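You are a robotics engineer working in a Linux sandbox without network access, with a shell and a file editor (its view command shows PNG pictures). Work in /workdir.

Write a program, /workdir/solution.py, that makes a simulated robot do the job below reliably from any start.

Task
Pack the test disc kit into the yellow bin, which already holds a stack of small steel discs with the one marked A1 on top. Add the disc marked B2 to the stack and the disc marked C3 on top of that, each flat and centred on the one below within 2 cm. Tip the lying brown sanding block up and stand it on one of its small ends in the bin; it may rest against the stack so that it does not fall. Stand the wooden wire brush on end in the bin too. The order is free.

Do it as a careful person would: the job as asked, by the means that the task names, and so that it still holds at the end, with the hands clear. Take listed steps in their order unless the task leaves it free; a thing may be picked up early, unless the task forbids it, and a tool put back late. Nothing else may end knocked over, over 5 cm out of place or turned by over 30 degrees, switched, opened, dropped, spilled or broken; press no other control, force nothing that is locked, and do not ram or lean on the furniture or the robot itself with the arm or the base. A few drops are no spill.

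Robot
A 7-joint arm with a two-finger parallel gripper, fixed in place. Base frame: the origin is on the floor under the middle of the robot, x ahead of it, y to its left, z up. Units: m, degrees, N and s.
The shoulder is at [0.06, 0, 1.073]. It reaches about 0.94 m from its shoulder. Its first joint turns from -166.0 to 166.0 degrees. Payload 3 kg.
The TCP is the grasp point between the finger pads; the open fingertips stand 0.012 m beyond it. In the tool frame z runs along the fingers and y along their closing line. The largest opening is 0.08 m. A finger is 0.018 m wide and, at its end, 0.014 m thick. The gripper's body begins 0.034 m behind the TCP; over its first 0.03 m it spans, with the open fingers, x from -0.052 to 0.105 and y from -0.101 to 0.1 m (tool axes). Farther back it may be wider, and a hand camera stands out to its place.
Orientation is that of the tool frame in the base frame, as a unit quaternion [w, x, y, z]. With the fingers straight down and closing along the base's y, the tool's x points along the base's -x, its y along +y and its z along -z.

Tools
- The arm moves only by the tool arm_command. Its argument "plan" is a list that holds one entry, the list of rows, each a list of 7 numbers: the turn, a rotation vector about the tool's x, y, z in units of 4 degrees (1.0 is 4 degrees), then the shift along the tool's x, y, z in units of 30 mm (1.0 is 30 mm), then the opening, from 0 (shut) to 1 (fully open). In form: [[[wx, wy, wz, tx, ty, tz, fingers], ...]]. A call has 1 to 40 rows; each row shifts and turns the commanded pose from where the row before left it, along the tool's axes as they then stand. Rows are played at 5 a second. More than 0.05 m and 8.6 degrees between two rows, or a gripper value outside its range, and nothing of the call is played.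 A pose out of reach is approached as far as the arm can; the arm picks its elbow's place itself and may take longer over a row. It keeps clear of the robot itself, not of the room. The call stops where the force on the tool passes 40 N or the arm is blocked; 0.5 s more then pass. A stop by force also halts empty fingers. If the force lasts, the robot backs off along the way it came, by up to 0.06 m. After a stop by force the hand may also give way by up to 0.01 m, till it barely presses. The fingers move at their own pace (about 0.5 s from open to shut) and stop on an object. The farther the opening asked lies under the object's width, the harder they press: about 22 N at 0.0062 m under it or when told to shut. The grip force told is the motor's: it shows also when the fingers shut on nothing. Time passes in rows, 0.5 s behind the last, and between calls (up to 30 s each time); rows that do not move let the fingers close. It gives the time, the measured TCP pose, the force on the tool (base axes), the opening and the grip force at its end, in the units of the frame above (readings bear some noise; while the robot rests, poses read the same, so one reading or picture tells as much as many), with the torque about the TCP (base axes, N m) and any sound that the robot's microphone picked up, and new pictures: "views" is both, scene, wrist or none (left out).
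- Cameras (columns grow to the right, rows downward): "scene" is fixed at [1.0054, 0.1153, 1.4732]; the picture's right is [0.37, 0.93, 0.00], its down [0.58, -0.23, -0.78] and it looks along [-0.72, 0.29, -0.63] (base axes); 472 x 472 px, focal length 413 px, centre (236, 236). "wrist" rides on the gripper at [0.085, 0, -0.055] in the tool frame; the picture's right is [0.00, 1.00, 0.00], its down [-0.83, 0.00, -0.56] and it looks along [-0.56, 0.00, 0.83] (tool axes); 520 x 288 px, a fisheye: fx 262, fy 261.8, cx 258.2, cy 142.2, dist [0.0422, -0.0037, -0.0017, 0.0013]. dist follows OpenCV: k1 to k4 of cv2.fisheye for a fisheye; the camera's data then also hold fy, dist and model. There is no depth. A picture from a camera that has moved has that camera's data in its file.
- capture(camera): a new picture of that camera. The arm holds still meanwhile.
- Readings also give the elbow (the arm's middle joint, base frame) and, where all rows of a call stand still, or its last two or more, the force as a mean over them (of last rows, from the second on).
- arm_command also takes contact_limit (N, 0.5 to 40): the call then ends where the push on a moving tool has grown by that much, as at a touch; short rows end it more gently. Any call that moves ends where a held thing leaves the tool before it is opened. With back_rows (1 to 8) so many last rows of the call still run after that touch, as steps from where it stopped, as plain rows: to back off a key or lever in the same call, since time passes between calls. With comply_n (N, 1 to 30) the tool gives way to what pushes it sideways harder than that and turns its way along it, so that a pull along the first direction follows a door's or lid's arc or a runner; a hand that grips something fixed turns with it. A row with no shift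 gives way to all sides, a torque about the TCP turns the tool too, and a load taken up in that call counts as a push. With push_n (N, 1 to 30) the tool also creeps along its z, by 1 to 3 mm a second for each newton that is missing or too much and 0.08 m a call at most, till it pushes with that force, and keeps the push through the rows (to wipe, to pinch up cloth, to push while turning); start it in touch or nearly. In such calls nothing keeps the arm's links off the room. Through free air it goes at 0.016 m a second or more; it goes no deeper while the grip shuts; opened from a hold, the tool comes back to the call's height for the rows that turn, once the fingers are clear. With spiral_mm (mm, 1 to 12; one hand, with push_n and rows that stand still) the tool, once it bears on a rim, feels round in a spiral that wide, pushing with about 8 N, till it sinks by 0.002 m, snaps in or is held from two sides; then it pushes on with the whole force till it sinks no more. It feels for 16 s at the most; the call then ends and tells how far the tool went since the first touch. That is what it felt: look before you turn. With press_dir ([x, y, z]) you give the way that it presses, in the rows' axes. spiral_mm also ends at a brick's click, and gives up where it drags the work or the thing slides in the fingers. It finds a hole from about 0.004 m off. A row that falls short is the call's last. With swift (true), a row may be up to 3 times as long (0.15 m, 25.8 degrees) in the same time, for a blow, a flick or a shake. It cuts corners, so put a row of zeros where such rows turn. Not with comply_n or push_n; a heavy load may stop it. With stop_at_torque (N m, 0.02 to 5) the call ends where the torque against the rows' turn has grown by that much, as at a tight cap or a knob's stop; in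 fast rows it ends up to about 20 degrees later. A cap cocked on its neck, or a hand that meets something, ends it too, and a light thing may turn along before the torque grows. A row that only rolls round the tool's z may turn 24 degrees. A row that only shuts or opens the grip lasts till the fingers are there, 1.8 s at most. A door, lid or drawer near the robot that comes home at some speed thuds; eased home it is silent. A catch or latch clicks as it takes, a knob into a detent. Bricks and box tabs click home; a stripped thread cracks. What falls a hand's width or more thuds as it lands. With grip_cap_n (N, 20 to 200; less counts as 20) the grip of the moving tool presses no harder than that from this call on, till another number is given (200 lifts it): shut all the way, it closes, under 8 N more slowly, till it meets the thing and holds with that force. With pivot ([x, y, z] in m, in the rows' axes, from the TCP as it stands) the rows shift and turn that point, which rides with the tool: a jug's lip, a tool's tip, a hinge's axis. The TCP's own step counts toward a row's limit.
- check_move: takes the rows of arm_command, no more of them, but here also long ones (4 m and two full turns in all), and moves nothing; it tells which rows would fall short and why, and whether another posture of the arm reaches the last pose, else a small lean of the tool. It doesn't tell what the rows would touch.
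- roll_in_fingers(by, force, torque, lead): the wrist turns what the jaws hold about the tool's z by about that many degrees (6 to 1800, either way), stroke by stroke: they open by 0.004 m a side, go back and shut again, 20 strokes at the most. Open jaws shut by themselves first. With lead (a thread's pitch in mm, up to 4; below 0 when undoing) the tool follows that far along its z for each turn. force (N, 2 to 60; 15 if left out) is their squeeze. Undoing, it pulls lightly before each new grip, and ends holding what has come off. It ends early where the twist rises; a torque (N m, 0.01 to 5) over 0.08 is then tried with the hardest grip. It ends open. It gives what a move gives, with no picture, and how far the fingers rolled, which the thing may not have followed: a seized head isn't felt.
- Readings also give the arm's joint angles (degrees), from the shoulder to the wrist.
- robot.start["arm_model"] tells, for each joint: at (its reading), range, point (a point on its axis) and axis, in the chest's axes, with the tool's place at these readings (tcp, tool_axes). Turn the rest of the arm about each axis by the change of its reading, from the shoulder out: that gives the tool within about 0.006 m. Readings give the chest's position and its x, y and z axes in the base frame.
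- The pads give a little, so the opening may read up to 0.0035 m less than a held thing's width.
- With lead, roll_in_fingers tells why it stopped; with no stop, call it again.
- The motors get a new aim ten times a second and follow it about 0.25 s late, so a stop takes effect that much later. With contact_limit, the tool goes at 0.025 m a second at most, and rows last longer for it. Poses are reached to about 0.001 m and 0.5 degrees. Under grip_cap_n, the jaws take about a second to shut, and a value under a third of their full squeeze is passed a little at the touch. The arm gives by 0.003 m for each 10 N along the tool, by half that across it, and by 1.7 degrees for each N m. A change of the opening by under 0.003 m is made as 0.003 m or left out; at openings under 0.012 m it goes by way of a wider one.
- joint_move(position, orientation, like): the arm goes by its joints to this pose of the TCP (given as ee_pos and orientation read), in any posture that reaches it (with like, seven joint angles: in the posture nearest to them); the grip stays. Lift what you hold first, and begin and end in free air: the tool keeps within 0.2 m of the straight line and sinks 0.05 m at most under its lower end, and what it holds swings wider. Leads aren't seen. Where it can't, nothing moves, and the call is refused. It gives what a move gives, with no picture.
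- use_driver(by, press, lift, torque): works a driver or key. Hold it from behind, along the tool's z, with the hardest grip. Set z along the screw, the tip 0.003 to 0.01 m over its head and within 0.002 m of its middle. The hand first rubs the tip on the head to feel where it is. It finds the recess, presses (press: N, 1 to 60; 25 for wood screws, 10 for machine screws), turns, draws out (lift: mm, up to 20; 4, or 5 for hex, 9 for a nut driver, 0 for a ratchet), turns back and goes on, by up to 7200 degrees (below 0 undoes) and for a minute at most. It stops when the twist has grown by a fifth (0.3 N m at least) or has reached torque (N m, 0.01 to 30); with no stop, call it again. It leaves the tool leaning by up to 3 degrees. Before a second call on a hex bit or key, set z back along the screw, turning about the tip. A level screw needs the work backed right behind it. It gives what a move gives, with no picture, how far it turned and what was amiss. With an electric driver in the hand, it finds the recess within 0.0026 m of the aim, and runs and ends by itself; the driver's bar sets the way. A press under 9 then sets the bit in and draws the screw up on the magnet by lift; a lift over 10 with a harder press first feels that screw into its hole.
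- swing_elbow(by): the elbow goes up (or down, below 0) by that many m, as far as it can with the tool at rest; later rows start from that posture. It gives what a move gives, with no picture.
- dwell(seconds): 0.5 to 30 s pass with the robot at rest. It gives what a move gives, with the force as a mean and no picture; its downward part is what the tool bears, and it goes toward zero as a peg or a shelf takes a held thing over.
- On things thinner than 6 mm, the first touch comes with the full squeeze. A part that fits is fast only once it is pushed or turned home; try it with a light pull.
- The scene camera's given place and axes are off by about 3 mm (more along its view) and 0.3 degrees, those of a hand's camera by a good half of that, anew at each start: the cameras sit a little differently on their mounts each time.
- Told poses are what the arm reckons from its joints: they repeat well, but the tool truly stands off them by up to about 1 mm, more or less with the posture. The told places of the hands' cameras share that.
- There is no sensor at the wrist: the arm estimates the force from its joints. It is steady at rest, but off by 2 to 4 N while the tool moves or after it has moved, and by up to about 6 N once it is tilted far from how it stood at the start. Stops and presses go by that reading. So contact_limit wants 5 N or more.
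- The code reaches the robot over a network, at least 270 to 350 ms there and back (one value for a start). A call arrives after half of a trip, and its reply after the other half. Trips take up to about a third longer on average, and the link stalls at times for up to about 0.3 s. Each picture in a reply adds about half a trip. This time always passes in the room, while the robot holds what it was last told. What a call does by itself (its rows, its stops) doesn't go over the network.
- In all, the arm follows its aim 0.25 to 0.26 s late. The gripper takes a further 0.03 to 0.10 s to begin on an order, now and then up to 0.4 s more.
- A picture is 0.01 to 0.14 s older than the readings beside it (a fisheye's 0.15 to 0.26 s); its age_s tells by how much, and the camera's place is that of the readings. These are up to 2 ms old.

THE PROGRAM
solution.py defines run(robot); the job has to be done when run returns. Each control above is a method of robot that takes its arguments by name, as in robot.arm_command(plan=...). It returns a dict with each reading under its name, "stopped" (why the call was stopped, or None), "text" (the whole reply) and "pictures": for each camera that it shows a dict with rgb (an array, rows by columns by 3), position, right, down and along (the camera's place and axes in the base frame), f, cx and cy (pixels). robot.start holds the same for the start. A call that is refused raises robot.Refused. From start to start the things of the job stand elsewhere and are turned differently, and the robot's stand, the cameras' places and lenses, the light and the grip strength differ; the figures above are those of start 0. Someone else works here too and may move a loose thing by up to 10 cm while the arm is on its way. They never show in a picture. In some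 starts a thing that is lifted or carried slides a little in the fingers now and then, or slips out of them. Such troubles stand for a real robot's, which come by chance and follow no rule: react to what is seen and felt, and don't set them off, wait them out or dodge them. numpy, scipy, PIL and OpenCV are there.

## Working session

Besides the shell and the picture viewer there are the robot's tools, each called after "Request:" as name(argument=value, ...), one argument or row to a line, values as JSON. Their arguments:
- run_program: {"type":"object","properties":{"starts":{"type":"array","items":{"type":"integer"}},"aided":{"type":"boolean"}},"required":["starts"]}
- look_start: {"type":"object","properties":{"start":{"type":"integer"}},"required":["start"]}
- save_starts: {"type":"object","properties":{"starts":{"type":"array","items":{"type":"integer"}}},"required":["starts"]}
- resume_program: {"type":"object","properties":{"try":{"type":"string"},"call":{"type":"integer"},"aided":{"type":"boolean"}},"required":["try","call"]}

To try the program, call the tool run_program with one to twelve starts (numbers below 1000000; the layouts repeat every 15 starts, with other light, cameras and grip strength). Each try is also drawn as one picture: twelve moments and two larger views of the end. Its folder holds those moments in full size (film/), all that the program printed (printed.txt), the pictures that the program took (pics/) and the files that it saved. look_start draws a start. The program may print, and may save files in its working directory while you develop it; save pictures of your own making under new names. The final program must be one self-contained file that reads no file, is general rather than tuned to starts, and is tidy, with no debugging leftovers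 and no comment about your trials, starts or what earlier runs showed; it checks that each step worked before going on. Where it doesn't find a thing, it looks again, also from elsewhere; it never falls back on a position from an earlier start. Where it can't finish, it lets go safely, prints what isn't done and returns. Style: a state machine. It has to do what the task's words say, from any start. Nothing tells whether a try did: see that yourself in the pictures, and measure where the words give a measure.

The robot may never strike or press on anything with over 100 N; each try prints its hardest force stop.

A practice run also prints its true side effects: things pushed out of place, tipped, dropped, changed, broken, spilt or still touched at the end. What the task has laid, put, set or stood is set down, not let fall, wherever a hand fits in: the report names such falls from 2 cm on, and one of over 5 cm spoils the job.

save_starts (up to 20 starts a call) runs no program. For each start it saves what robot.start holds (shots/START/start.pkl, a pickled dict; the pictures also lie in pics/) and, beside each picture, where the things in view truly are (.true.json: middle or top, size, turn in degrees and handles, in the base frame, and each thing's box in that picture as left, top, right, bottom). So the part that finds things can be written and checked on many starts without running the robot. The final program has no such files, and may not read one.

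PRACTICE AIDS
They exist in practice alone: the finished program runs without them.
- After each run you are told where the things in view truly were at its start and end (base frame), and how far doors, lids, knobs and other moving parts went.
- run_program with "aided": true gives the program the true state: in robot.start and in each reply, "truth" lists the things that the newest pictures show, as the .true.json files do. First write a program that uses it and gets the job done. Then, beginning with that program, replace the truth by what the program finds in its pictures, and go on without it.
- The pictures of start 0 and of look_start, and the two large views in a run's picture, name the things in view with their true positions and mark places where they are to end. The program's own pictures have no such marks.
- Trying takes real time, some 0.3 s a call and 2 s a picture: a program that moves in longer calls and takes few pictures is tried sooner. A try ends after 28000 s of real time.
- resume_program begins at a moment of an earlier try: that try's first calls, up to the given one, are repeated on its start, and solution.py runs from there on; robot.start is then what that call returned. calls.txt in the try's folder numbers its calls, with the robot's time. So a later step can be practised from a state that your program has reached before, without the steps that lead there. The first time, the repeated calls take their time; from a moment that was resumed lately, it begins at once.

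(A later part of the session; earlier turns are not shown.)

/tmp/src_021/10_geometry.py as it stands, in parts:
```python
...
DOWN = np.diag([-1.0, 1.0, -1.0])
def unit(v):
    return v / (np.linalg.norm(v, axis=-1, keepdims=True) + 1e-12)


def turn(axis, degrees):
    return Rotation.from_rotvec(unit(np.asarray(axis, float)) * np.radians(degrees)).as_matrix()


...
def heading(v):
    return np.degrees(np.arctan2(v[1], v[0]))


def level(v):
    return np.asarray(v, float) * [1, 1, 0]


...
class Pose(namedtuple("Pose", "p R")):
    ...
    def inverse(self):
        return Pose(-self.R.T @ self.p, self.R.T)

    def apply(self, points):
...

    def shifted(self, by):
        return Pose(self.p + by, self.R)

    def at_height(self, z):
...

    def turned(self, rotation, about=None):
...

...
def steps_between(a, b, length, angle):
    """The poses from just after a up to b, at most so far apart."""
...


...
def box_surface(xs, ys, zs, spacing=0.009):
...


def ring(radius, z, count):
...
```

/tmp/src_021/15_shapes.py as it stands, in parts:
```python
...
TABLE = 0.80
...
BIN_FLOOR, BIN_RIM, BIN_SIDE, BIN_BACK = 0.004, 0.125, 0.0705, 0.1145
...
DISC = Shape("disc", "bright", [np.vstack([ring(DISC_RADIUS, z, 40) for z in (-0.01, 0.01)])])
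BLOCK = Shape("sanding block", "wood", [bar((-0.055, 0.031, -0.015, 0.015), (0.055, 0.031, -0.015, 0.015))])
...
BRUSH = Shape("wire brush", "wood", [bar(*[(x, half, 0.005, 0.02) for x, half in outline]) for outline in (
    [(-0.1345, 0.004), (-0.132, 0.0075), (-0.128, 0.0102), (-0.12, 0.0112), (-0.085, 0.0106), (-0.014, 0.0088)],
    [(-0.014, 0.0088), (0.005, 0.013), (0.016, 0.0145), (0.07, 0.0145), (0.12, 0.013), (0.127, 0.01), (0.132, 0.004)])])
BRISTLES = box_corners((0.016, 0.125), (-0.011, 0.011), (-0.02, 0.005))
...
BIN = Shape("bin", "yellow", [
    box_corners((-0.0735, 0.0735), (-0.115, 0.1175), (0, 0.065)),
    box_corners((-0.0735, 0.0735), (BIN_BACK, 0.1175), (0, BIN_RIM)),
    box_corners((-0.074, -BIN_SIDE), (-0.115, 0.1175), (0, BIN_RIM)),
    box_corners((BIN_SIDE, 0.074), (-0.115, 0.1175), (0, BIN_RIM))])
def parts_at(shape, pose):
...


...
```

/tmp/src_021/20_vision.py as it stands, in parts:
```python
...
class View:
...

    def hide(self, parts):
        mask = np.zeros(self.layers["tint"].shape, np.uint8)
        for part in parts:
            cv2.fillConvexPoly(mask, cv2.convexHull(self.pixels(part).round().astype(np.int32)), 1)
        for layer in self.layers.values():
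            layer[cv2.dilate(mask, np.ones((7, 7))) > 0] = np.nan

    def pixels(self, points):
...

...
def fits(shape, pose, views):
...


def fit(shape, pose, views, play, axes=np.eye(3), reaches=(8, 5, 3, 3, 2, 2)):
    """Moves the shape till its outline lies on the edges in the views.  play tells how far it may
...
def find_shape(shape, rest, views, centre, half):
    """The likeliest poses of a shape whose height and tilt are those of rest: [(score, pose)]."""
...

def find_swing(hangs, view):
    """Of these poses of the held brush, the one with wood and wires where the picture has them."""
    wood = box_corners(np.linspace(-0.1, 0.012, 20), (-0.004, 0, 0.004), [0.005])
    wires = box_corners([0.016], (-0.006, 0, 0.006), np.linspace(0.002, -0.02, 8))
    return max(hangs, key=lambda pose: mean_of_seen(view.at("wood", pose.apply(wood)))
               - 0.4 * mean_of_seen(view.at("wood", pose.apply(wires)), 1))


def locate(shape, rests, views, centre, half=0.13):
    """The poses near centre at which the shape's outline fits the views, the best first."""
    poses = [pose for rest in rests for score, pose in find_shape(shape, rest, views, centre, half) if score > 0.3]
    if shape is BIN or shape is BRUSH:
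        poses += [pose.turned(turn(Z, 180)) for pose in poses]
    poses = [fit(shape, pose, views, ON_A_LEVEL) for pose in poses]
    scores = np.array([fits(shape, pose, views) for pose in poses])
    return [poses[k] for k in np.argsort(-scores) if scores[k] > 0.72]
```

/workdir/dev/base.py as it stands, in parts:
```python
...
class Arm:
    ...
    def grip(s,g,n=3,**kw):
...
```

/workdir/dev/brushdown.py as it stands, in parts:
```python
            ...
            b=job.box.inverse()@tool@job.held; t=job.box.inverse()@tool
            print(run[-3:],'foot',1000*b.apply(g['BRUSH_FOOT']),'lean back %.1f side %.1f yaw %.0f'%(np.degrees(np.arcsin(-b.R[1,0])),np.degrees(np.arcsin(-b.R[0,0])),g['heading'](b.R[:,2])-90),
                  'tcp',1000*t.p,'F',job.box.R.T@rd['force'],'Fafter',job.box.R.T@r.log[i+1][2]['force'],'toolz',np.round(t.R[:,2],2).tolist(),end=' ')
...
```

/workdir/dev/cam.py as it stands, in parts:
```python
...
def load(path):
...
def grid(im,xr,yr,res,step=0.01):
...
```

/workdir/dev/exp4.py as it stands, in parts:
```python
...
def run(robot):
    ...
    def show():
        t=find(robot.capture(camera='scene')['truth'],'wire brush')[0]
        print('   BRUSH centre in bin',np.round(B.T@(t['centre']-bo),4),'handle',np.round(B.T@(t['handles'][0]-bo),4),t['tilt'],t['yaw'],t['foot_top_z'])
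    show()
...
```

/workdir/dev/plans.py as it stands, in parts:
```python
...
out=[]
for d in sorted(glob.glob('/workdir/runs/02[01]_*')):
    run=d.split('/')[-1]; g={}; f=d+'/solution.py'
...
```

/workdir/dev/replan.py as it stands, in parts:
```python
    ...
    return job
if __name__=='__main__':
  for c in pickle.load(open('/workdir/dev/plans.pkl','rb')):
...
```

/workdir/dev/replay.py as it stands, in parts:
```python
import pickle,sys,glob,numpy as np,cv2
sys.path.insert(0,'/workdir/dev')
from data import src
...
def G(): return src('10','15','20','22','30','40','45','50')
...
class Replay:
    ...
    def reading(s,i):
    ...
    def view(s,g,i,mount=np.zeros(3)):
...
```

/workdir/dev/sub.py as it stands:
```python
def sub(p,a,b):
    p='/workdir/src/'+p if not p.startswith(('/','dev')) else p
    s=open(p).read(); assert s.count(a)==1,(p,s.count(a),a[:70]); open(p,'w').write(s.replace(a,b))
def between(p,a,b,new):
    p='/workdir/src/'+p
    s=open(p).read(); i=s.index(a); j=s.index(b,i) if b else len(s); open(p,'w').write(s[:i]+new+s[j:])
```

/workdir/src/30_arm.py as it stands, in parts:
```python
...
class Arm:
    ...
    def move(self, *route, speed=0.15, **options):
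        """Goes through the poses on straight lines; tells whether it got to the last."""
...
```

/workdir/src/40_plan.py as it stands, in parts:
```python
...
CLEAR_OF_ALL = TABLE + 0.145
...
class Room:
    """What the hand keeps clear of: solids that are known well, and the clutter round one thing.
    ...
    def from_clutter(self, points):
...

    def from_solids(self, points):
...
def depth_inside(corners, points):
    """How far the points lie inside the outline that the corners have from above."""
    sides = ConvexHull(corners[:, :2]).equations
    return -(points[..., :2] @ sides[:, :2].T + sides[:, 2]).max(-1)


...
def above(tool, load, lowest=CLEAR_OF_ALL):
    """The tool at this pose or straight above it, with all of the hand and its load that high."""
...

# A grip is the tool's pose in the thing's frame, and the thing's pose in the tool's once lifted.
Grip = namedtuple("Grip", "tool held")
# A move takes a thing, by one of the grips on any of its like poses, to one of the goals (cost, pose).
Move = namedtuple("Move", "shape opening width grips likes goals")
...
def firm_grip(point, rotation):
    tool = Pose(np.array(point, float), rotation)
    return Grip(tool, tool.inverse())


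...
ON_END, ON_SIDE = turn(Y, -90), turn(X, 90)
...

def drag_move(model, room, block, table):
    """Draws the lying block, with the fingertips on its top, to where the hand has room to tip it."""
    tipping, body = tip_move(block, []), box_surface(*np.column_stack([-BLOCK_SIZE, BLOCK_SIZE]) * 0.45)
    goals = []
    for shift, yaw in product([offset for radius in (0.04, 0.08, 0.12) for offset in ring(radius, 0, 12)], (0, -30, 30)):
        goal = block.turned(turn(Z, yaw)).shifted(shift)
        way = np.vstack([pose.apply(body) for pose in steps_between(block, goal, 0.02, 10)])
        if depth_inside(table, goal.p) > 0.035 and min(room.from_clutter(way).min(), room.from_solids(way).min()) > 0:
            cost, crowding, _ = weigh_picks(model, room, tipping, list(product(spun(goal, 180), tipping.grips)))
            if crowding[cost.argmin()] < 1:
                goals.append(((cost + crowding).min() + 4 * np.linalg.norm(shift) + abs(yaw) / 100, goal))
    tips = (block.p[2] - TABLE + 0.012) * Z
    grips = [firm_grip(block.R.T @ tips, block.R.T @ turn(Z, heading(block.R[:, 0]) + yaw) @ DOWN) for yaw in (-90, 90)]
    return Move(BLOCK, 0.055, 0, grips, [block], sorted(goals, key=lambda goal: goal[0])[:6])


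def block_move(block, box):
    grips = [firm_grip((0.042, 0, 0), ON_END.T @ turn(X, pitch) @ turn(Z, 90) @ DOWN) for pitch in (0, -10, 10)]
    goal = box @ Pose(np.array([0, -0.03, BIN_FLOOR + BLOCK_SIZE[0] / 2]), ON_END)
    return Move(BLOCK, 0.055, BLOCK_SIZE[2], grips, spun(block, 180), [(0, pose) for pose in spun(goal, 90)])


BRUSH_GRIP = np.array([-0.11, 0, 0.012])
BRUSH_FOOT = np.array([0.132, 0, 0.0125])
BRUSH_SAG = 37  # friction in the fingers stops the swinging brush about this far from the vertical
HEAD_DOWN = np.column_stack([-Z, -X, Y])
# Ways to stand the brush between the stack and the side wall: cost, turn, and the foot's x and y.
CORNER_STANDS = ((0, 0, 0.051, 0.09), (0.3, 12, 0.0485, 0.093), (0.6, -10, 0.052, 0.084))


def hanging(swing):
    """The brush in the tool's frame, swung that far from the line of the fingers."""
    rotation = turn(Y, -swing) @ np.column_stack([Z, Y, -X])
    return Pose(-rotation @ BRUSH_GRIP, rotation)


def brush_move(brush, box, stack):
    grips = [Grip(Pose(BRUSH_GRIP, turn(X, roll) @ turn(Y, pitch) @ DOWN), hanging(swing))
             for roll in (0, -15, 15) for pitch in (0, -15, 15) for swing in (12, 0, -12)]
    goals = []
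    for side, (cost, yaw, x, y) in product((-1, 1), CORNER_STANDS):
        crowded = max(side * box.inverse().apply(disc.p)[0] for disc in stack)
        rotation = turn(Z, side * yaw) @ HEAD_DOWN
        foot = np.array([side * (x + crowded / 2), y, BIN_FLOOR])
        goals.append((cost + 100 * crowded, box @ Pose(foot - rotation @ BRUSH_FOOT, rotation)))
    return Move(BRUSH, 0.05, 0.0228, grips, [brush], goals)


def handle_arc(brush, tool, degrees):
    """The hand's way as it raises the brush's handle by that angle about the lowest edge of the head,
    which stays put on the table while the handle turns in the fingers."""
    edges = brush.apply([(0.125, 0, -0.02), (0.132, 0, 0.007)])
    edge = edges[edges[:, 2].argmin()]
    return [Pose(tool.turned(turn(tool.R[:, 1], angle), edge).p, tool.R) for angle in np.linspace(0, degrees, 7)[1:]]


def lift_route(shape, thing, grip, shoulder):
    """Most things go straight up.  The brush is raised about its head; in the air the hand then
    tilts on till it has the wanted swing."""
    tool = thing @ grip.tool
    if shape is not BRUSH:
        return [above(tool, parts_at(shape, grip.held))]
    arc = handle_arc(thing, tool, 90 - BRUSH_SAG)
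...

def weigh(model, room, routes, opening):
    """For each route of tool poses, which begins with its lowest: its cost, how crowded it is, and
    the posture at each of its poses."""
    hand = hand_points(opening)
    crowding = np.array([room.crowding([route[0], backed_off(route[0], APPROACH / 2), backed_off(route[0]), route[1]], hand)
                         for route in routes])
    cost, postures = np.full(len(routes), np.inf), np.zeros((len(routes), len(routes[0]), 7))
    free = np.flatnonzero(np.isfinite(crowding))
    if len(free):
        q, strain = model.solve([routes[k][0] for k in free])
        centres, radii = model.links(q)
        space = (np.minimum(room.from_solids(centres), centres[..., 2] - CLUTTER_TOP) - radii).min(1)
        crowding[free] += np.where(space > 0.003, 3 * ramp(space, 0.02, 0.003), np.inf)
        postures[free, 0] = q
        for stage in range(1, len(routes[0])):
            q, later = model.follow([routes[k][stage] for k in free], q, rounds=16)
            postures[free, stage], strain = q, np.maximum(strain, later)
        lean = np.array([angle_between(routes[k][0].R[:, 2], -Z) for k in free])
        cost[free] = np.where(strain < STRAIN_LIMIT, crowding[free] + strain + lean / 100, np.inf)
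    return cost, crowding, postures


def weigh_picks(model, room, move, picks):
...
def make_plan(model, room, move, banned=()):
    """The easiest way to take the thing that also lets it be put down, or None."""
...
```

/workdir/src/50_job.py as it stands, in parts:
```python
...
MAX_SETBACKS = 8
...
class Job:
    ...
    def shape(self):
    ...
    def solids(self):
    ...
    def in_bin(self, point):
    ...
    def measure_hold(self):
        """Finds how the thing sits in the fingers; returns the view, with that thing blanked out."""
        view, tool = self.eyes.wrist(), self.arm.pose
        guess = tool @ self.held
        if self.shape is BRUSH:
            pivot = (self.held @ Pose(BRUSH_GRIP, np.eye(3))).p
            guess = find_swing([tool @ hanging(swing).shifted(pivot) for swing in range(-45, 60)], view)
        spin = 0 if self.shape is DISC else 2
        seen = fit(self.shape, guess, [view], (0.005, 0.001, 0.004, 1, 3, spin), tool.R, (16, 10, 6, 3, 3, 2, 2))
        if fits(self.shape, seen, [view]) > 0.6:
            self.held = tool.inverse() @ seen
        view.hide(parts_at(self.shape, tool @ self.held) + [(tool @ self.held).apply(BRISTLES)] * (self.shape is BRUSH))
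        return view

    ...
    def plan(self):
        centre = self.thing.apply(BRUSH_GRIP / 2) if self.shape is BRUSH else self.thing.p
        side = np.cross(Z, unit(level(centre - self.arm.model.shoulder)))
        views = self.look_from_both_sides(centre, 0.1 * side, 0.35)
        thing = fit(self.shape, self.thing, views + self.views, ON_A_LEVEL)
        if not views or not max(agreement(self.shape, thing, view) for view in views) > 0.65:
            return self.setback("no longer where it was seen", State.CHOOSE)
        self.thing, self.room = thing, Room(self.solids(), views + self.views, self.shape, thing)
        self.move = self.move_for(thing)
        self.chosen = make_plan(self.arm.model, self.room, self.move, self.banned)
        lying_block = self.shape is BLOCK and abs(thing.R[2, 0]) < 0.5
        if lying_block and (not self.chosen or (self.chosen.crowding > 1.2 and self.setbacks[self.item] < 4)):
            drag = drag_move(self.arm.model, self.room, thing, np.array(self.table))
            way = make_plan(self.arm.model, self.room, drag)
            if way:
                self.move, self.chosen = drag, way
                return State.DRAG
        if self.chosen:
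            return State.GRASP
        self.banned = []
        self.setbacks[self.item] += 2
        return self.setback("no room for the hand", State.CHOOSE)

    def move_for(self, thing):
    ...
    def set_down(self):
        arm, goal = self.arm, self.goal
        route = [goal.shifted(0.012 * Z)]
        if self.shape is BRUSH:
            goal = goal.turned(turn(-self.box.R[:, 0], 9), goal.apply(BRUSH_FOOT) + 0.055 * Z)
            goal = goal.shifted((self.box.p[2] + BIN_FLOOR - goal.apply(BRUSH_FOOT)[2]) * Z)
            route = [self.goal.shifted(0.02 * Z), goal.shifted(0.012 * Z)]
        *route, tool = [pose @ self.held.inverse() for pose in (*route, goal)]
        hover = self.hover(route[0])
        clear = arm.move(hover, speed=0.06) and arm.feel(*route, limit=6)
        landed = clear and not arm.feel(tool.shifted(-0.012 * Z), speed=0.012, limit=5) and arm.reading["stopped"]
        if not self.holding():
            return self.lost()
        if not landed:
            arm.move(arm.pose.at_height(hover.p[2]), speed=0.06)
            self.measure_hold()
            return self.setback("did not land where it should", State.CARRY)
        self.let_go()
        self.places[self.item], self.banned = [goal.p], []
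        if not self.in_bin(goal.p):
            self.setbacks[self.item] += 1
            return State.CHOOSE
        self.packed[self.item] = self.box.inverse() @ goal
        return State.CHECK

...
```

```bash
cd /workdir; python - <<'E'
import json,glob,numpy as np
for s in range(15):
    f=glob.glob(f'shots/{s}/pics/*scene*.true.json')[0]; T=json.load(open(f))['things']
    o=lambda n:[t for t in T if t['name']==n]
    c=json.load(open(f.replace('.true','')))
    fm=lambda t:'(%.2f %.2f %4d)'%(t['centre'][0],t['centre'][1],t['yaw'])
    ds=[t for t in o('steel test disc') if t['centre'][2]<0.812]
    print(s,'cam',np.round(c['position'][:2],2),'bin',fm(o('parts bin')[0]),'discs',*[fm(t) for t in ds],'block',fm(o('sanding block')[0]),'brush',fm(o('wire brush')[0]))
E
```

```text
0 cam [1.01 0.12] bin (0.11 0.67  179) discs (0.44 0.74  133) (0.33 0.55 -151) block (0.58 0.25 -180) brush (0.53 0.51 -157)
1 cam [1.03 0.12] bin (0.31 0.47   60) discs (0.55 0.39  -88) (0.42 0.59 -101) block (0.43 0.27  175) brush (0.64 0.57  143)
2 cam [0.58 0.94] bin (0.25 0.55 -125) discs (0.60 0.24 -169) (0.45 0.63   29) block (0.41 0.27   16) brush (0.58 0.47 -134)
3 cam [-0.16  0.7 ] bin (0.26 0.47   55) discs (0.56 0.41 -159) (0.39 0.58  -82) block (0.53 0.17   -8) brush (0.56 0.53  -42)
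4 cam [0.52 0.9 ] bin (0.23 0.45   45) discs (0.42 0.24    3) (0.32 0.55   83) block (0.60 0.16    5) brush (0.56 0.53  -42)
5 cam [1.01 0.54] bin (0.18 0.51  -48) discs (0.50 0.30   52) (0.43 0.73   37) block (0.40 0.18   95) brush (0.55 0.47  -45)
6 cam [0.7  1.08] bin (0.18 0.53 -158) discs (0.48 0.47  143) (0.36 0.60   18) block (0.41 0.33  -20) brush (0.62 0.41   47)
7 cam [ 0.5  -0.28] bin (0.16 0.53  142) discs (0.56 0.29   99) (0.47 0.54 -122) block (0.24 0.39   56) brush (0.52 0.64  -49)
8 cam [0.98 0.31] bin (0.24 0.59 -105) discs (0.60 0.47   98) (0.47 0.70  138) block (0.46 0.38  163) brush (0.64 0.59  124)
9 cam [0.73 0.64] bin (0.49 0.36  -40) discs (0.57 -0.02  -84) (0.71 0.18   92) block (0.48 -0.14   89) brush (0.76 -0.06  -79)
10 cam [0.87 0.32] bin (0.07 0.67   45) discs (0.51 0.33 -159) (0.30 0.48  140) block (0.44 0.17  124) brush (0.49 0.71  -25)
11 cam [0.77 0.8 ] bin (0.22 0.40   10) discs (0.50 0.41   24) (0.41 0.67 -154) block (0.57 0.26  -35) brush (0.54 0.54  -40)
12 cam [-0.24  0.43] bin (0.24 0.52 -138) discs (0.55 0.48 -130) (0.55 0.32   34) block (0.43 0.38 -106) brush (0.63 0.53  -42)
13 cam [ 0.6  -0.14] bin (0.26 0.49   69) discs (0.61 0.43 -111) (0.42 0.68  121) block (0.44 0.34  -95) brush (0.63 0.60  -42)
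14 cam [ 0.35 -0.17] bin (0.29 0.44 -176) discs (0.58 0.42   74) (0.39 0.66   60) block (0.51 0.31 -148) brush (0.58 0.54  -45)
```

```bash
cd /workdir; cat > /tmp/e3.py <<'E'
import sys; sys.path.insert(0,'/workdir/dev')
from sub import *
sub('40_plan.py','CORNER_STANDS = ((0, 0, 0.051, 0.09), (0.3, 12, 0.0485, 0.093), (0.6, -10, 0.052, 0.084))','CORNER_STANDS = ((0, 0, 0.051, 0.09), (0.3, 12, 0.0485, 0.092))')
sub('50_job.py','goal.turned(turn(-self.box.R[:, 0], 9), goal.apply(BRUSH_FOOT) + 0.055 * Z)','goal.turned(turn(-self.box.R[:, 0], 9.5), goal.apply(BRUSH_FOOT) + 0.03 * Z)')
sub('20_vision.py','find_shape(shape, rest, views, centre, half) if score > 0.3]','find_shape(shape, rest, views, centre, half) if score > 0.15]')
E
python /tmp/e3.py; cat > dev/mc.py <<'E'
"""planning Monte Carlo on made-up layouts: python dev/mc.py item n seed"""
import sys,pickle,time; sys.path.insert(0,'/workdir/dev')
from replay import *
g=G(); globals().update({k:g[k] for k in 'Pose turn X Y Z BIN DISC BLOCK BRUSH TABLE parts_at depth_inside Room make_plan level angle_between ON_END'.split()})
start=Replay('022_start124').start
class R0: pass
def uv(u,v,z): return np.array([(u+v)/2**.5,(v-u)/2**.5,z])
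def outline(shape,pose):
    P=np.vstack(parts_at(shape,pose)); h=g['ConvexHull'](P[:,:2]); c=P[h.vertices]
    return np.vstack([a+(b-a)*t for a,b in zip(c,np.roll(c,-1,0)) for t in np.linspace(0,1,8)])
def gap(a,b):
    A,B=outline(*a),outline(*b)
    if depth_inside(A,B).max()>0 or depth_inside(B,A).max()>0: return -1
    return np.linalg.norm((A[:,None]-B[None])[...,:2],axis=2).min()
RANGES={'bin':(BIN,(-.43,-.08),(.44,.6),0),'brush':(BRUSH,(-.17,.16),(.7,.88),.02),'block':(BLOCK,(-.11,.32),(.41,.6),.015),'B2':(DISC,(-.23,.26),(.47,.84),.01),'C3':(DISC,(-.23,.26),(.47,.84),.01)}
def layout(rng,moved):
    L={}
    for n,(s,ur,vr,z) in RANGES.items():
        while 1:
            p=Pose(uv(rng.uniform(*ur),rng.uniform(*vr),TABLE+z),turn(Z,rng.uniform(0,360)))
            if n==moved: p=p.shifted(turn(Z,rng.uniform(0,360))@X*rng.uniform(0,.1))
            if all(gap((s,p),o)>0.012 for o in L.values()): break
        L[n]=(s,p)
    return L
class Fake:
    def __init__(s,things): s.things=things
    def at(s,layer,grid):
        if layer=='blue': return np.zeros(grid.shape[:2])
        return np.all([depth_inside(np.vstack(parts_at(*t)),grid)<-0.004 for t in s.things],axis=0)*1.0
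def problem(L,item):
    r=R0(); r.start=start; job=g['Job'](r); job.item=item; job.box=L['bin'][1]
    order=['A1','B2','C3','block','brush']; done=order[:order.index(item)]
    for k,n in enumerate(done): job.packed[n]=Pose(np.array([0,.07,.074+.02*k]),np.eye(3)) if k<3 else Pose(np.array([0,-.03,.059]),turn(Z,90)@ON_END)
    job.thing=L[item][1]; job.views=[Fake([v for k,v in L.items() if k not in done])]
    job.table=list(np.vstack([np.vstack(parts_at(*v)) for v in L.values()]))
    job.room=Room(job.solids(),job.views,job.shape,job.thing); job.move=job.move_for(job.thing)
    return job
if __name__=='__main__':
    item,n,seed=sys.argv[1],int(sys.argv[2]),int(sys.argv[3]); bad=0; costs=[]; t=time.time()
    for k in range(seed,seed+n):
        L=layout(np.random.default_rng(k),item); job=problem(L,item); p=make_plan(job.arm.model,job.room,job.move); note=''
        if item=='block' and (not p or p.crowding>1.2):
            d=make_plan(job.arm.model,job.room,g['drag_move'](job.arm.model,job.room,job.thing,np.array(job.table))); note='drag' if d else 'NO DRAG'; p=d or p
        if not p or p.crowding>2.5 or note=='NO DRAG':
            bad+=not p; s=job.arm.model.shoulder
            print(k,'NONE' if not p else 'crowd %.1f'%p.crowding,note,'gap %.3f'%gap(L[item],L['bin']),'r %.2f'%np.linalg.norm(level(job.thing.p-s)),'yaw %.0f'%((g['heading'](job.thing.R[:,0])-g['heading'](job.thing.p-s)+180)%360-180),
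                  'bin r %.2f yaw %.0f'%(np.linalg.norm(level(job.box.p-s)),(g['heading'](job.box.R[:,1])-g['heading'](job.box.p-s)+180)%360-180),flush=True)
        if p: costs.append(p.cost)
    print(item,'none',bad,'of',n,'cost',np.percentile(costs,[50,90,99]).round(2),'%.1fs each'%((time.time()-t)/n))
E
export OMP_NUM_THREADS=1 OPENBLAS_NUM_THREADS=1; (python dev/mc.py brush 200 0 > /tmp/mc_brush.txt &  python dev/mc.py B2 100 0 > /tmp/mc_b2.txt; wait); cat /tmp/mc_brush.txt /tmp/mc_b2.txt
```

```text
2 NONE  gap 0.203 r 0.79 yaw -156 bin r 0.59 yaw -62
5 NONE  gap 0.087 r 0.90 yaw 175 bin r 0.56 yaw -149
6 NONE  gap 0.166 r 0.81 yaw 177 bin r 0.53 yaw 146
10 NONE  gap 0.264 r 0.85 yaw -117 bin r 0.45 yaw -34
11 NONE  gap 0.108 r 0.72 yaw -87 bin r 0.64 yaw -140
15 NONE  gap 0.220 r 0.82 yaw -124 bin r 0.58 yaw 145
18 NONE  gap 0.059 r 0.80 yaw 145 bin r 0.61 yaw 113
23 NONE  gap 0.193 r 0.82 yaw -111 bin r 0.55 yaw 67
24 NONE  gap 0.196 r 0.76 yaw 157 bin r 0.58 yaw -146
26 NONE  gap 0.243 r 0.79 yaw 154 bin r 0.53 yaw 35
27 NONE  gap 0.274 r 0.85 yaw -127 bin r 0.50 yaw 62
34 NONE  gap 0.398 r 0.75 yaw -114 bin r 0.71 yaw 91
39 NONE  gap 0.211 r 0.79 yaw -128 bin r 0.57 yaw 62
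40 NONE  gap 0.104 r 0.79 yaw -89 bin r 0.55 yaw 1
45 NONE  gap 0.287 r 0.73 yaw -116 bin r 0.55 yaw -69
47 NONE  gap 0.225 r 0.93 yaw 57 bin r 0.56 yaw -170
50 NONE  gap 0.211 r 0.76 yaw -162 bin r 0.57 yaw -138
55 NONE  gap 0.051 r 0.77 yaw 62 bin r 0.57 yaw 105
57 NONE  gap 0.266 r 0.79 yaw -165 bin r 0.53 yaw -38
60 NONE  gap 0.488 r 0.89 yaw 166 bin r 0.54 yaw 23
62 NONE  gap 0.020 r 0.74 yaw -85 bin r 0.58 yaw -61
65 NONE  gap 0.235 r 0.84 yaw 159 bin r 0.66 yaw 136
68 NONE  gap 0.277 r 0.89 yaw -156 bin r 0.61 yaw -102
69 NONE  gap 0.164 r 0.71 yaw -110 bin r 0.55 yaw -33
70 NONE  gap 0.257 r 0.80 yaw 128 bin r 0.62 yaw 128
74 NONE  gap 0.129 r 0.82 yaw 148 bin r 0.51 yaw -90
75 NONE  gap 0.509 r 0.86 yaw -128 bin r 0.58 yaw -119
76 NONE  gap 0.258 r 0.83 yaw -131 bin r 0.59 yaw -88
84 NONE  gap 0.176 r 0.68 yaw -133 bin r 0.58 yaw -67
85 NONE  gap 0.395 r 0.87 yaw -126 bin r 0.66 yaw 168
86 NONE  gap 0.221 r 0.73 yaw -125 bin r 0.50 yaw -125
89 NONE  gap 0.041 r 0.73 yaw -93 bin r 0.59 yaw -79
91 NONE  gap 0.165 r 0.88 yaw -92 bin r 0.66 yaw -55
93 NONE  gap 0.067 r 0.80 yaw -27 bin r 0.50 yaw -164
95 NONE  gap 0.060 r 0.81 yaw 119 bin r 0.61 yaw 99
96 NONE  gap 0.217 r 0.85 yaw -161 bin r 0.56 yaw -140
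97 NONE  gap 0.305 r 0.70 yaw -127 bin r 0.52 yaw -155
98 NONE  gap 0.037 r 0.69 yaw 71 bin r 0.55 yaw 56
99 NONE  gap 0.268 r 0.80 yaw 164 bin r 0.57 yaw -162
100 NONE  gap 0.043 r 0.80 yaw 161 bin r 0.52 yaw 129
103 NONE  gap 0.321 r 0.85 yaw -7 bin r 0.57 yaw 71
104 NONE  gap 0.014 r 0.71 yaw -145 bin r 0.54 yaw 103
106 NONE  gap 0.226 r 0.84 yaw -0 bin r 0.42 yaw 72
114 NONE  gap 0.180 r 0.75 yaw -175 bin r 0.47 yaw 174
116 NONE  gap 0.359 r 0.78 yaw 174 bin r 0.68 yaw -8
118 NONE  gap 0.030 r 0.79 yaw -19 bin r 0.57 yaw 130
119 NONE  gap 0.072 r 0.81 yaw -48 bin r 0.53 yaw -35
121 NONE  gap 0.215 r 0.75 yaw -124 bin r 0.51 yaw -48
122 NONE  gap 0.161 r 0.81 yaw 127 bin r 0.46 yaw 158
123 NONE  gap 0.159 r 0.71 yaw -123 bin r 0.47 yaw 94
125 NONE  gap 0.031 r 0.63 yaw -131 bin r 0.51 yaw 165
126 NONE  gap 0.509 r 0.68 yaw 9 bin r 0.72 yaw 28
127 NONE  gap 0.469 r 0.77 yaw 178 bin r 0.62 yaw 106
129 NONE  gap 0.410 r 0.81 yaw -111 bin r 0.55 yaw -30
130 NONE  gap 0.271 r 0.83 yaw 116 bin r 0.52 yaw 118
131 NONE  gap 0.028 r 0.69 yaw -59 bin r 0.55 yaw -150
134 NONE  gap 0.185 r 0.67 yaw -110 bin r 0.50 yaw -135
136 NONE  gap 0.285 r 0.82 yaw 132 bin r 0.59 yaw 41
138 NONE  gap 0.237 r 0.80 yaw 175 bin r 0.59 yaw -141
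141 NONE  gap 0.191 r 0.80 yaw -143 bin r 0.60 yaw 25
145 NONE  gap 0.183 r 0.89 yaw -173 bin r 0.51 yaw -32
146 NONE  gap 0.191 r 0.90 yaw 6 bin r 0.50 yaw 175
150 NONE  gap 0.292 r 0.78 yaw -148 bin r 0.72 yaw -73
151 NONE  gap 0.257 r 0.81 yaw 133 bin r 0.55 yaw -93
152 NONE  gap 0.389 r 0.76 yaw -121 bin r 0.59 yaw 21
154 NONE  gap 0.013 r 0.78 yaw -31 bin r 0.57 yaw 91
155 NONE  gap 0.258 r 0.78 yaw -147 bin r 0.64 yaw 141
156 NONE  gap 0.311 r 0.74 yaw -142 bin r 0.58 yaw 33
159 NONE  gap 0.276 r 0.90 yaw 90 bin r 0.52 yaw 154
165 NONE  gap 0.364 r 0.92 yaw 4 bin r 0.58 yaw -70
166 NONE  gap 0.153 r 0.84 yaw -173 bin r 0.48 yaw -89
167 NONE  gap 0.220 r 0.84 yaw 74 bin r 0.66 yaw -149
171 NONE  gap 0.172 r 0.82 yaw 141 bin r 0.68 yaw -160
172 NONE  gap 0.123 r 0.75 yaw 75 bin r 0.68 yaw -141
179 NONE  gap 0.045 r 0.86 yaw -11 bin r 0.57 yaw 16
180 NONE  gap 0.021 r 0.77 yaw 128 bin r 0.57 yaw -144
181 NONE  gap 0.144 r 0.79 yaw 152 bin r 0.53 yaw -175
183 NONE  gap 0.039 r 0.81 yaw -147 bin r 0.56 yaw -81
187 NONE  gap 0.245 r 0.80 yaw 155 bin r 0.59 yaw -173
191 NONE  gap 0.084 r 0.82 yaw -168 bin r 0.54 yaw 67
192 NONE  gap 0.130 r 0.90 yaw 174 bin r 0.55 yaw 22
194 NONE  gap 0.026 r 0.76 yaw -67 bin r 0.56 yaw 122
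197 NONE  gap 0.038 r 0.72 yaw -88 bin r 0.54 yaw -43
brush none 83 of 200 cost [0.74 1.52 2.43] 0.6s each
93 NONE  gap 0.244 r 0.90 yaw -62 bin r 0.50 yaw -164
B2 none 1 of 100 cost [1.29 1.9  2.55] 2.1s each
```

```bash
cd /workdir
cat > /tmp/k6.py <<'E'
import sys,glob; sys.path.insert(0,'/workdir/dev')
from mc import *
SH={'steel test disc':DISC,'sanding block':BLOCK,'wire brush':BRUSH}
for d in sorted(glob.glob('runs/01[89]_*')+glob.glob('runs/02[01]_*')):
    r=Replay(d[5:]); known=None; box=None
    seq=[(i,x) for i,(n,k,x) in enumerate(r.log) if isinstance(x,dict) and x.get('truth')]
    first=r.start['truth']; b=[o for o in first if o['name']=='parts bin'][0]; box=(BIN,Pose(np.array([*b['centre'][:2],.8]),turn(Z,b['yaw'])))
    known=[o for o in first if o['name'] in SH and o['foot_top_z'][0]<0.802]; held=False
    for i,x in seq:
        for o in x['truth']:
            if o['name'] in SH and o['foot_top_z'][0]<0.802 and o['foot_top_z'][1]<0.845:
                ks=[k for k in known if k['name']==o['name']]
                if not ks: known.append(o); continue
                k=min(ks,key=lambda k:np.linalg.norm(np.subtract(k['centre'],o['centre']))); dd=np.subtract(o['centre'],k['centre'])
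                if np.linalg.norm(dd)>0.008:
                    drag=any('push_n' in kk for _,kk,_ in r.log[max(0,i-8):i])
                    if not drag: print(d[5:],i,o['name'],'by %.3f'%np.linalg.norm(dd),'turn',(o['yaw']-k['yaw']+180)%360-180,'r %.2f->%.2f'%tuple(np.linalg.norm(np.array(a['centre'][:2])-[.06,0]) for a in (k,o)),
                       'gap %.3f->%.3f'%tuple(gap((SH[o['name']],Pose(np.array(a['centre']),turn(Z,a['yaw']))),box) for a in (k,o)))
                    known.remove(k); known.append(o)
E
python /tmp/k6.py
```

```text
018_start0 88 sanding block by 0.068 turn 2.0 r 0.57->0.62 gap 0.434->0.501
019_start13 41 sanding block by 0.037 turn 28.0 r 0.51->0.54 gap 0.056->0.076
019_start4 45 sanding block by 0.038 turn 0.0 r 0.57->0.56 gap 0.292->0.255
019_start4 62 sanding block by 0.041 turn 0.0 r 0.56->0.58 gap 0.255->0.295
019_start4 108 sanding block by 0.036 turn 0.0 r 0.58->0.58 gap 0.295->0.260
019_start4 157 wire brush by 0.083 turn 0.0 r 0.72->0.72 gap 0.194->0.184
019_start7 82 sanding block by 0.116 turn 0.0 r 0.43->0.49 gap 0.045->0.136
019_start7 99 sanding block by 0.039 turn 0.0 r 0.49->0.53 gap 0.136->0.131
020_start13 81 sanding block by 0.039 turn 29.0 r 0.51->0.55 gap 0.056->0.064
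020_start13 147 wire brush by 0.077 turn 7.0 r 0.82->0.76 gap 0.204->0.129
020_start4 19 steel test disc by 0.088 turn 4.0 r 0.44->0.51 gap 0.130->0.190
020_start6 47 steel test disc by 0.088 turn 1.0 r 0.67->0.60 gap 0.085->0.059
021_start107 19 steel test disc by 0.031 turn 1.0 r 0.59->0.58 gap 0.313->0.282
021_start107 20 steel test disc by 0.049 turn -2.0 r 0.58->0.56 gap 0.282->0.233
021_start107 93 sanding block by 0.120 turn -1.0 r 0.44->0.54 gap 0.142->0.211
021_start107 232 wire brush by 0.134 turn -178.0 r 0.70->0.57 gap 0.166->0.160
021_start108 77 sanding block by 0.086 turn 7.0 r 0.50->0.42 gap 0.213->0.219
021_start110 144 wire brush by 0.032 turn 0.0 r 0.68->0.69 gap 0.131->0.126
021_start110 145 wire brush by 0.045 turn -1.0 r 0.69->0.71 gap 0.126->0.134
021_start110 146 wire brush by 0.017 turn 0.0 r 0.71->0.72 gap 0.134->0.139
021_start112 79 sanding block by 0.099 turn -7.0 r 0.43->0.43 gap 0.044->0.143
021_start112 97 sanding block by 0.077 turn 0.0 r 0.43->0.50 gap 0.143->0.170
021_start112 114 sanding block by 0.039 turn 0.0 r 0.50->0.53 gap 0.170->0.201
021_start112 131 sanding block by 0.041 turn 0.0 r 0.53->0.57 gap 0.201->0.197
021_start114 23 steel test disc by 0.085 turn -2.0 r 0.51->0.48 gap 0.225->0.140
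021_start117 81 sanding block by 0.039 turn 29.0 r 0.53->0.54 gap 0.060->0.090
021_start117 98 sanding block by 0.038 turn 0.0 r 0.54->0.55 gap 0.090->0.126
```

```bash
cd /workdir; cat > /tmp/e4.py <<'E'
import sys; sys.path.insert(0,'/workdir/dev')
from sub import *
P='40_plan.py'
between(P,'def drag_move','def block_move','''def drag_move(model, room, move, thing, table):
    """Draws a lying thing, with the fingertips on its top, to where the hand has room for the move."""
    corners = np.vstack(move.shape.parts)
    body = box_surface(*np.column_stack([corners.min(0), corners.max(0)]) * 0.9)
    top = np.vstack(parts_at(move.shape, thing))[:, 2].max()
    tips = Pose(thing.apply(0.06 * X * (move.shape is BRUSH)), turn(Z, heading(thing.R[:, 0])) @ DOWN).at_height(top + 0.012)
    goals = []
    for shift, yaw in product([offset for radius in (0.04, 0.08, 0.12) for offset in ring(radius, 0, 12)], (0, -30, 30)):
        goal = thing.turned(turn(Z, yaw), tips.p).shifted(shift)
        way = np.vstack([pose.apply(body) for pose in steps_between(thing, goal, 0.02, 10)])
        if depth_inside(table, goal.p) > 0.035 and min(room.from_clutter(way).min(), room.from_solids(way).min()) > 0:
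            likes = [goal @ thing.inverse() @ like for like in move.likes]
            cost, crowding, _ = weigh_picks(model, room, move, list(product(likes, move.grips[:5])))
            if np.isfinite(cost).any() and crowding[cost.argmin()] < 1:
                goals.append(((cost + crowding).min() + 4 * np.linalg.norm(shift) + abs(yaw) / 100, goal))
    grips = [firm_grip(*thing.inverse() @ tips.turned(turn(Z, yaw))) for yaw in (-90, 90)]
    return Move(move.shape, 0.055, 0, grips, [thing], sorted(goals, key=lambda goal: goal[0])[:6])


''')
between(P,'BRUSH_GRIP = ','def weigh(','''BRUSH_GRIP = np.array([-0.11, 0, 0.012])
BRUSH_FOOT = np.array([0.132, 0, 0.0125])
BRUSH_SAG = 30  # friction in the fingers stops the swinging brush about this far from the vertical
HEAD_DOWN = np.column_stack([-Z, -X, Y])
# Ways to hold the brush: the hand's turn about the fingers, and a swing that keeps the head in view.
BRUSH_HOLDS = ((0, 12), (0, 0), (0, -10), (180, -5), (180, -17))
# Ways to stand the brush between the stack and the side wall: cost, turn, and the foot's x and y.
CORNER_STANDS = ((0, 0, 0.051, 0.09), (0.3, 12, 0.0485, 0.092))


def swinging_grip(roll, pitch, side, swing):
    """A light grip on the handle's end; the brush is to hang that far from the line of the fingers."""
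    hanging = turn(Z, side) @ turn(Y, -swing) @ np.column_stack([Z, Y, -X])
    return Grip(Pose(BRUSH_GRIP, turn(X, roll) @ turn(Z, side) @ DOWN @ turn(Y, pitch)),
                Pose(-hanging @ BRUSH_GRIP, hanging), True)


def brush_move(brush, box, stack):
    grips = [swinging_grip(roll, pitch, *hold)
             for roll in (0, -15, 15) for pitch in (0, -15, 15, 30) for hold in BRUSH_HOLDS]
    goals = []
    for side, (cost, yaw, x, y) in product((-1, 1), CORNER_STANDS):
        crowded = max(side * box.inverse().apply(disc.p)[0] for disc in stack)
        rotation = turn(Z, side * yaw) @ HEAD_DOWN
        foot = np.array([side * (x + crowded / 2), y, BIN_FLOOR])
        goals.append((cost + 100 * crowded, box @ Pose(foot - rotation @ BRUSH_FOOT, rotation)))
    return Move(BRUSH, 0.05, 0.0228, grips, [brush], goals)


def handle_arc(brush, tool, degrees):
    """The hand's way as it raises the brush's handle by that angle about the lowest edge of the head,
    which stays put on the table while the handle turns in the fingers."""
    edges = brush.apply([(0.125, 0, -0.02), (0.132, 0, 0.007)])
    edge, hinge = edges[edges[:, 2].argmin()], tool.R[:, 1] * np.sign(tool.R[:, 1] @ brush.R[:, 1])
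    return [Pose(tool.turned(turn(hinge, angle), edge).p, tool.R) for angle in np.linspace(0, degrees, 7)[1:]]


def lift_route(shape, thing, grip, shoulder):
    """What is held firmly goes straight up.  The brush is raised about its head; in the air the hand
    then tilts on till it has the wanted swing."""
    tool = thing @ grip.tool
    if not grip.swings:
        return [above(tool, parts_at(shape, grip.held))]
    arc = handle_arc(thing, tool, 90 - BRUSH_SAG)
    inward = level(shoulder - arc[-1].p)
    spare = max(0, np.linalg.norm(inward) - 0.6)
    high = arc[-1].at_height(CLEAR_OF_ALL + 0.25)
    sagging = turn(thing.R[:, 1], 90 - BRUSH_SAG) @ thing.R
    return [*arc, high.shifted(unit(inward) * spare / 2),
            Pose(high.p + unit(inward) * spare, sagging @ grip.held.R.T)]


''')
sub(P,'''# A grip is the tool's pose in the thing's frame, and the thing's pose in the tool's once lifted.
Grip = namedtuple("Grip", "tool held")''','''# A grip is the tool's pose in the thing's frame, and the thing's pose in the tool's once lifted.
Grip = namedtuple("Grip", "tool held swings")''')
sub(P,'return Grip(tool, tool.inverse())','return Grip(tool, tool.inverse(), False)')
V='20_vision.py'
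sub(V,'''    def hide(self, parts):
        mask = np.zeros(self.layers["tint"].shape, np.uint8)
        for part in parts:
            cv2.fillConvexPoly(mask, cv2.convexHull(self.pixels(part).round().astype(np.int32)), 1)
        for layer in self.layers.values():
            layer[cv2.dilate(mask, np.ones((7, 7))) > 0] = np.nan
''','''    def covered_by(self, parts):
        mask = np.zeros(self.layers["tint"].shape, np.uint8)
        for part in parts:
            cv2.fillConvexPoly(mask, cv2.convexHull(self.pixels(part).round().astype(np.int32)), 1)
        return mask > 0

    def hide(self, parts):
        mask = ndimage.maximum_filter(self.covered_by(parts), 7)
        for layer in self.layers.values():
            layer[mask] = np.nan
''')
between(V,'def find_swing','def locate','''def wood_match(brush, view):
    """How many more pixels of wood than of other things the brush's wood would cover at this pose."""
    mask = view.covered_by(parts_at(BRUSH, brush))
    if brush.inverse().apply(view.eye)[2] < 0:
        mask &= ~view.covered_by([brush.apply(BRISTLES)])
    return np.nansum(2 * view.layers["wood"][mask] - 1)


''')
J='50_job.py'
sub(J,'''            pivot = (self.held @ Pose(BRUSH_GRIP, np.eye(3))).p
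            guess = find_swing([tool @ hanging(swing).shifted(pivot) for swing in range(-45, 60)], view)
''','''            hangs = [guess.turned(turn(tool.R[:, 1], by), guess.apply(BRUSH_GRIP)) for by in range(-45, 46)]
            guess = max(hangs, key=lambda hang: wood_match(hang, view))
''')
sub(J,'''        lying_block = self.shape is BLOCK and abs(thing.R[2, 0]) < 0.5
        if lying_block and (not self.chosen or (self.chosen.crowding > 1.2 and self.setbacks[self.item] < 4)):
            drag = drag_move(self.arm.model, self.room, thing, np.array(self.table))
''','''        lying = self.shape is not DISC and abs(thing.R[2, 0]) < 0.5 and not self.in_bin(thing.p)
        cramped = self.chosen and self.chosen.crowding > (1.2 if self.shape is BLOCK else 3)
        if lying and (not self.chosen or (cramped and self.setbacks[self.item] < MAX_SETBACKS / 2)):
            drag = drag_move(self.arm.model, self.room, self.move, thing, np.array(self.table))
''')
sub('dev/mc.py',"if item=='block' and (not p or p.crowding>1.2):","if item in('block','brush') and (not p or p.crowding>(1.2 if item=='block' else 3)):")
sub('dev/mc.py',"g['drag_move'](job.arm.model,job.room,job.thing,","g['drag_move'](job.arm.model,job.room,job.move,job.thing,")
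sub('dev/mc.py',"or note=='NO DRAG'","or note")
sub('dev/mc.py',"if all(gap((s,p),o)>0.012 for o in L.values()): break","if all(gap((s,p),o)>0.02 for o in L.values()) and np.linalg.norm(p.p[:2]-[.06,0])<.84: break")
E
python /tmp/e4.py; cat > /tmp/k7.py <<'E'
import sys,glob,re; sys.path.insert(0,'/workdir/dev')
from replay import *
g=G(); globals().update({k:g[k] for k in 'Pose turn X Y Z BRUSH BRUSH_GRIP fit fits wood_match'.split()})
def pose(r):
    w,x,y,z=r['orientation']; return Pose(np.array(r['ee_pos']),g['Rotation'].from_quat([x,y,z,w]).as_matrix())
out=[]
for d in sorted(glob.glob('runs/02[012]_*')):
    t=open(d+'/trace.txt').read(); r=Replay(d[5:]); mount=np.array(re.findall(r'mount \[([^\]]*)\]',t)[-1].split(),float)/1000
    for m in re.findall(r'(\d+) t=\d+ brush (?:LIFT|CARRY) -> \w+ .*slid \[[^\]]*\] \[([^\]]*)\].*? wir(\S+)',t)[:2]:
        i=int(m[0])-1; v=r.view(g,i,mount); tool=pose(r.reading(i))
        sw=np.arange(-50,50); H=[tool@g['swinging_grip'](0,0,0,s).held for s in sw]; sc=[wood_match(h,v) for h in H]; k=np.argmax(sc)
        seen=fit(BRUSH,H[k],[v],(0.005,0.001,0.004,1,3,2),tool.R,(16,10,6,3,3,2,2)); b=tool.inverse()@seen
        s=np.degrees(np.arctan2(-b.R[0,0],b.R[2,0])); out.append('%d>%.1f pl%.1f f%.2f/%s'%(sw[k],s,s+float(m[1].split()[1]),fits(BRUSH,seen,[v]),m[2]))
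print(' | '.join(out))
E
python /tmp/k7.py
```

```text
-14>-11.8 pl-0.0 f0.86/0.86 | -15>-12.6 pl-0.5 f0.88/0.88 | 2>3.7 pl12.0 f0.74/0.74 | 1>2.6 pl11.2 f0.87/0.89 | -6>-6.4 pl12.6 f0.79/0.78 | -8>-7.6 pl11.6 f0.84/0.84 | -4>-2.6 pl12.0 f0.81/0.81 | -5>-3.2 pl11.1 f0.86/0.87 | 19>18.7 pl12.3 f0.69/0.68 | 9>9.5 pl11.8 f0.90/0.91 | 2>3.1 pl12.2 f0.76/0.75 | 0>1.6 pl11.7 f0.88/0.87 | 8>8.8 pl11.9 f0.77/0.77 | 6>7.9 pl11.3 f0.90/0.91 | 14>13.8 pl12.4 f0.71/0.71 | 3>4.4 pl11.9 f0.88/0.88 | 0>0.8 pl12.2 f0.78/0.78 | -3>-0.4 pl11.0 f0.83/0.84 | -6>-3.9 pl12.0 f0.88/0.88 | -6>-4.1 pl11.5 f0.89/0.89 | -7>-5.9 pl-0.0 f0.92/0.92 | -6>-6.6 pl-0.0 f0.86/0.86 | -3>-1.1 pl-0.3 f0.86/0.87 | -4>-2.4 pl-0.4 f0.90/0.90 | 0>1.0 pl12.4 f0.79/0.79 | -1>0.4 pl11.6 f0.83/0.82 | -10>-10.2 pl0.4 f0.92/0.92 | -11>-10.6 pl0.2 f0.86/0.86 | 4>5.5 pl12.0 f0.80/0.80 | 3>3.9 pl11.6 f0.87/0.87 | 8>9.4 pl12.0 f0.75/0.75 | 1>2.3 pl10.8 f0.90/0.91 | -16>-13.0 pl-0.0 f0.85/0.85 | -17>-14.6 pl-0.7 f0.83/0.84 | 17>18.3 pl12.0 f0.80/0.79 | 17>17.8 pl11.4 f0.91/0.92 | 10>8.3 pl12.5 f0.78/0.77 | 9>8.5 pl12.1 f0.80/0.80 | -8>-6.9 pl0.1 f0.82/0.81 | -10>-7.4 pl-1.6 f0.84/0.87 | 12>12.5 pl12.3 f0.72/0.71 | 2>2.7 pl11.7 f0.86/0.87 | -3>-1.3 pl11.9 f0.84/0.84 | -4>-1.6 pl11.5 f0.87/0.87 | 7>6.5 pl11.7 f0.75/0.76 | 7>5.6 pl10.9 f0.82/0.83 | 8>8.8 pl12.0 f0.81/0.81 | 8>9.5 pl11.6 f0.86/0.86 | 9>9.2 pl12.3 f0.80/0.80 | 1>1.8 pl11.5 f0.90/0.90 | -3>-1.9 pl12.2 f0.76/0.76 | -4>-1.5 pl11.7 f0.87/0.87 | 22>21.4 pl12.7 f0.71/0.69 | 1>3.0 pl12.0 f0.88/0.88 | -7>-4.9 pl0.0 f0.85/0.85 | -7>-5.5 pl-0.6 f0.88/0.88 | -3>-2.1 pl12.0 f0.81/0.81 | -4>-2.5 pl11.6 f0.81/0.82 | -7>-5.7 pl0.0 f0.90/0.90 | -8>-7.0 pl-0.2 f0.86/0.86 | -17>-14.3 pl0.0 f0.87/0.87 | -17>-14.4 pl-0.7 f0.88/0.88 | -3>-1.6 pl0.1 f0.82/0.82 | -4>-3.0 pl-0.7 f0.88/0.88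 | -2>-1.1 pl12.2 f0.79/0.79 | -4>-1.8 pl12.0 f0.88/0.87 | -4>-2.9 pl12.3 f0.77/0.78 | -6>-3.8 pl11.6 f0.87/0.88 | 17>16.6 pl12.4 f0.75/0.74 | 15>15.7 pl11.5 f0.91/0.91 | 15>16.2 pl11.9 f0.76/0.76 | 11>11.7 pl11.2 f0.95/0.96
```

```bash
cd /workdir; export OMP_NUM_THREADS=1 OPENBLAS_NUM_THREADS=1; (timeout 570 python dev/mc.py brush 100 0 > /tmp/mc_brush.txt &  timeout 570 python dev/mc.py block 50 0 > /tmp/mc_b2.txt; wait); cat /tmp/mc_brush.txt /tmp/mc_b2.txt
```

```text
2 crowd 0.0 drag gap 0.203 r 0.79 yaw -156 bin r 0.59 yaw -62
6 crowd 0.0 drag gap 0.166 r 0.81 yaw 177 bin r 0.53 yaw 146
15 NONE NO DRAG gap 0.220 r 0.82 yaw -124 bin r 0.58 yaw 145
24 crowd 0.0 drag gap 0.196 r 0.76 yaw 157 bin r 0.58 yaw -146
55 NONE NO DRAG gap 0.051 r 0.77 yaw 62 bin r 0.57 yaw 105
57 crowd 0.0 drag gap 0.266 r 0.79 yaw -165 bin r 0.53 yaw -38
64 NONE NO DRAG gap 0.090 r 0.81 yaw 138 bin r 0.50 yaw 52
74 crowd 0.0 drag gap 0.129 r 0.82 yaw 148 bin r 0.51 yaw -90
76 NONE NO DRAG gap 0.258 r 0.83 yaw -131 bin r 0.59 yaw -88
89 crowd 0.0 drag gap 0.041 r 0.73 yaw -93 bin r 0.59 yaw -79
98 crowd 2.0 drag gap 0.037 r 0.69 yaw 71 bin r 0.55 yaw 56
99 crowd 0.0 drag gap 0.268 r 0.80 yaw 164 bin r 0.57 yaw -162
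brush none 4 of 100 cost [0.61 1.46 2.98] 2.0s each
block none 0 of 50 cost [1.49 1.69 2.35] 3.6s each
```

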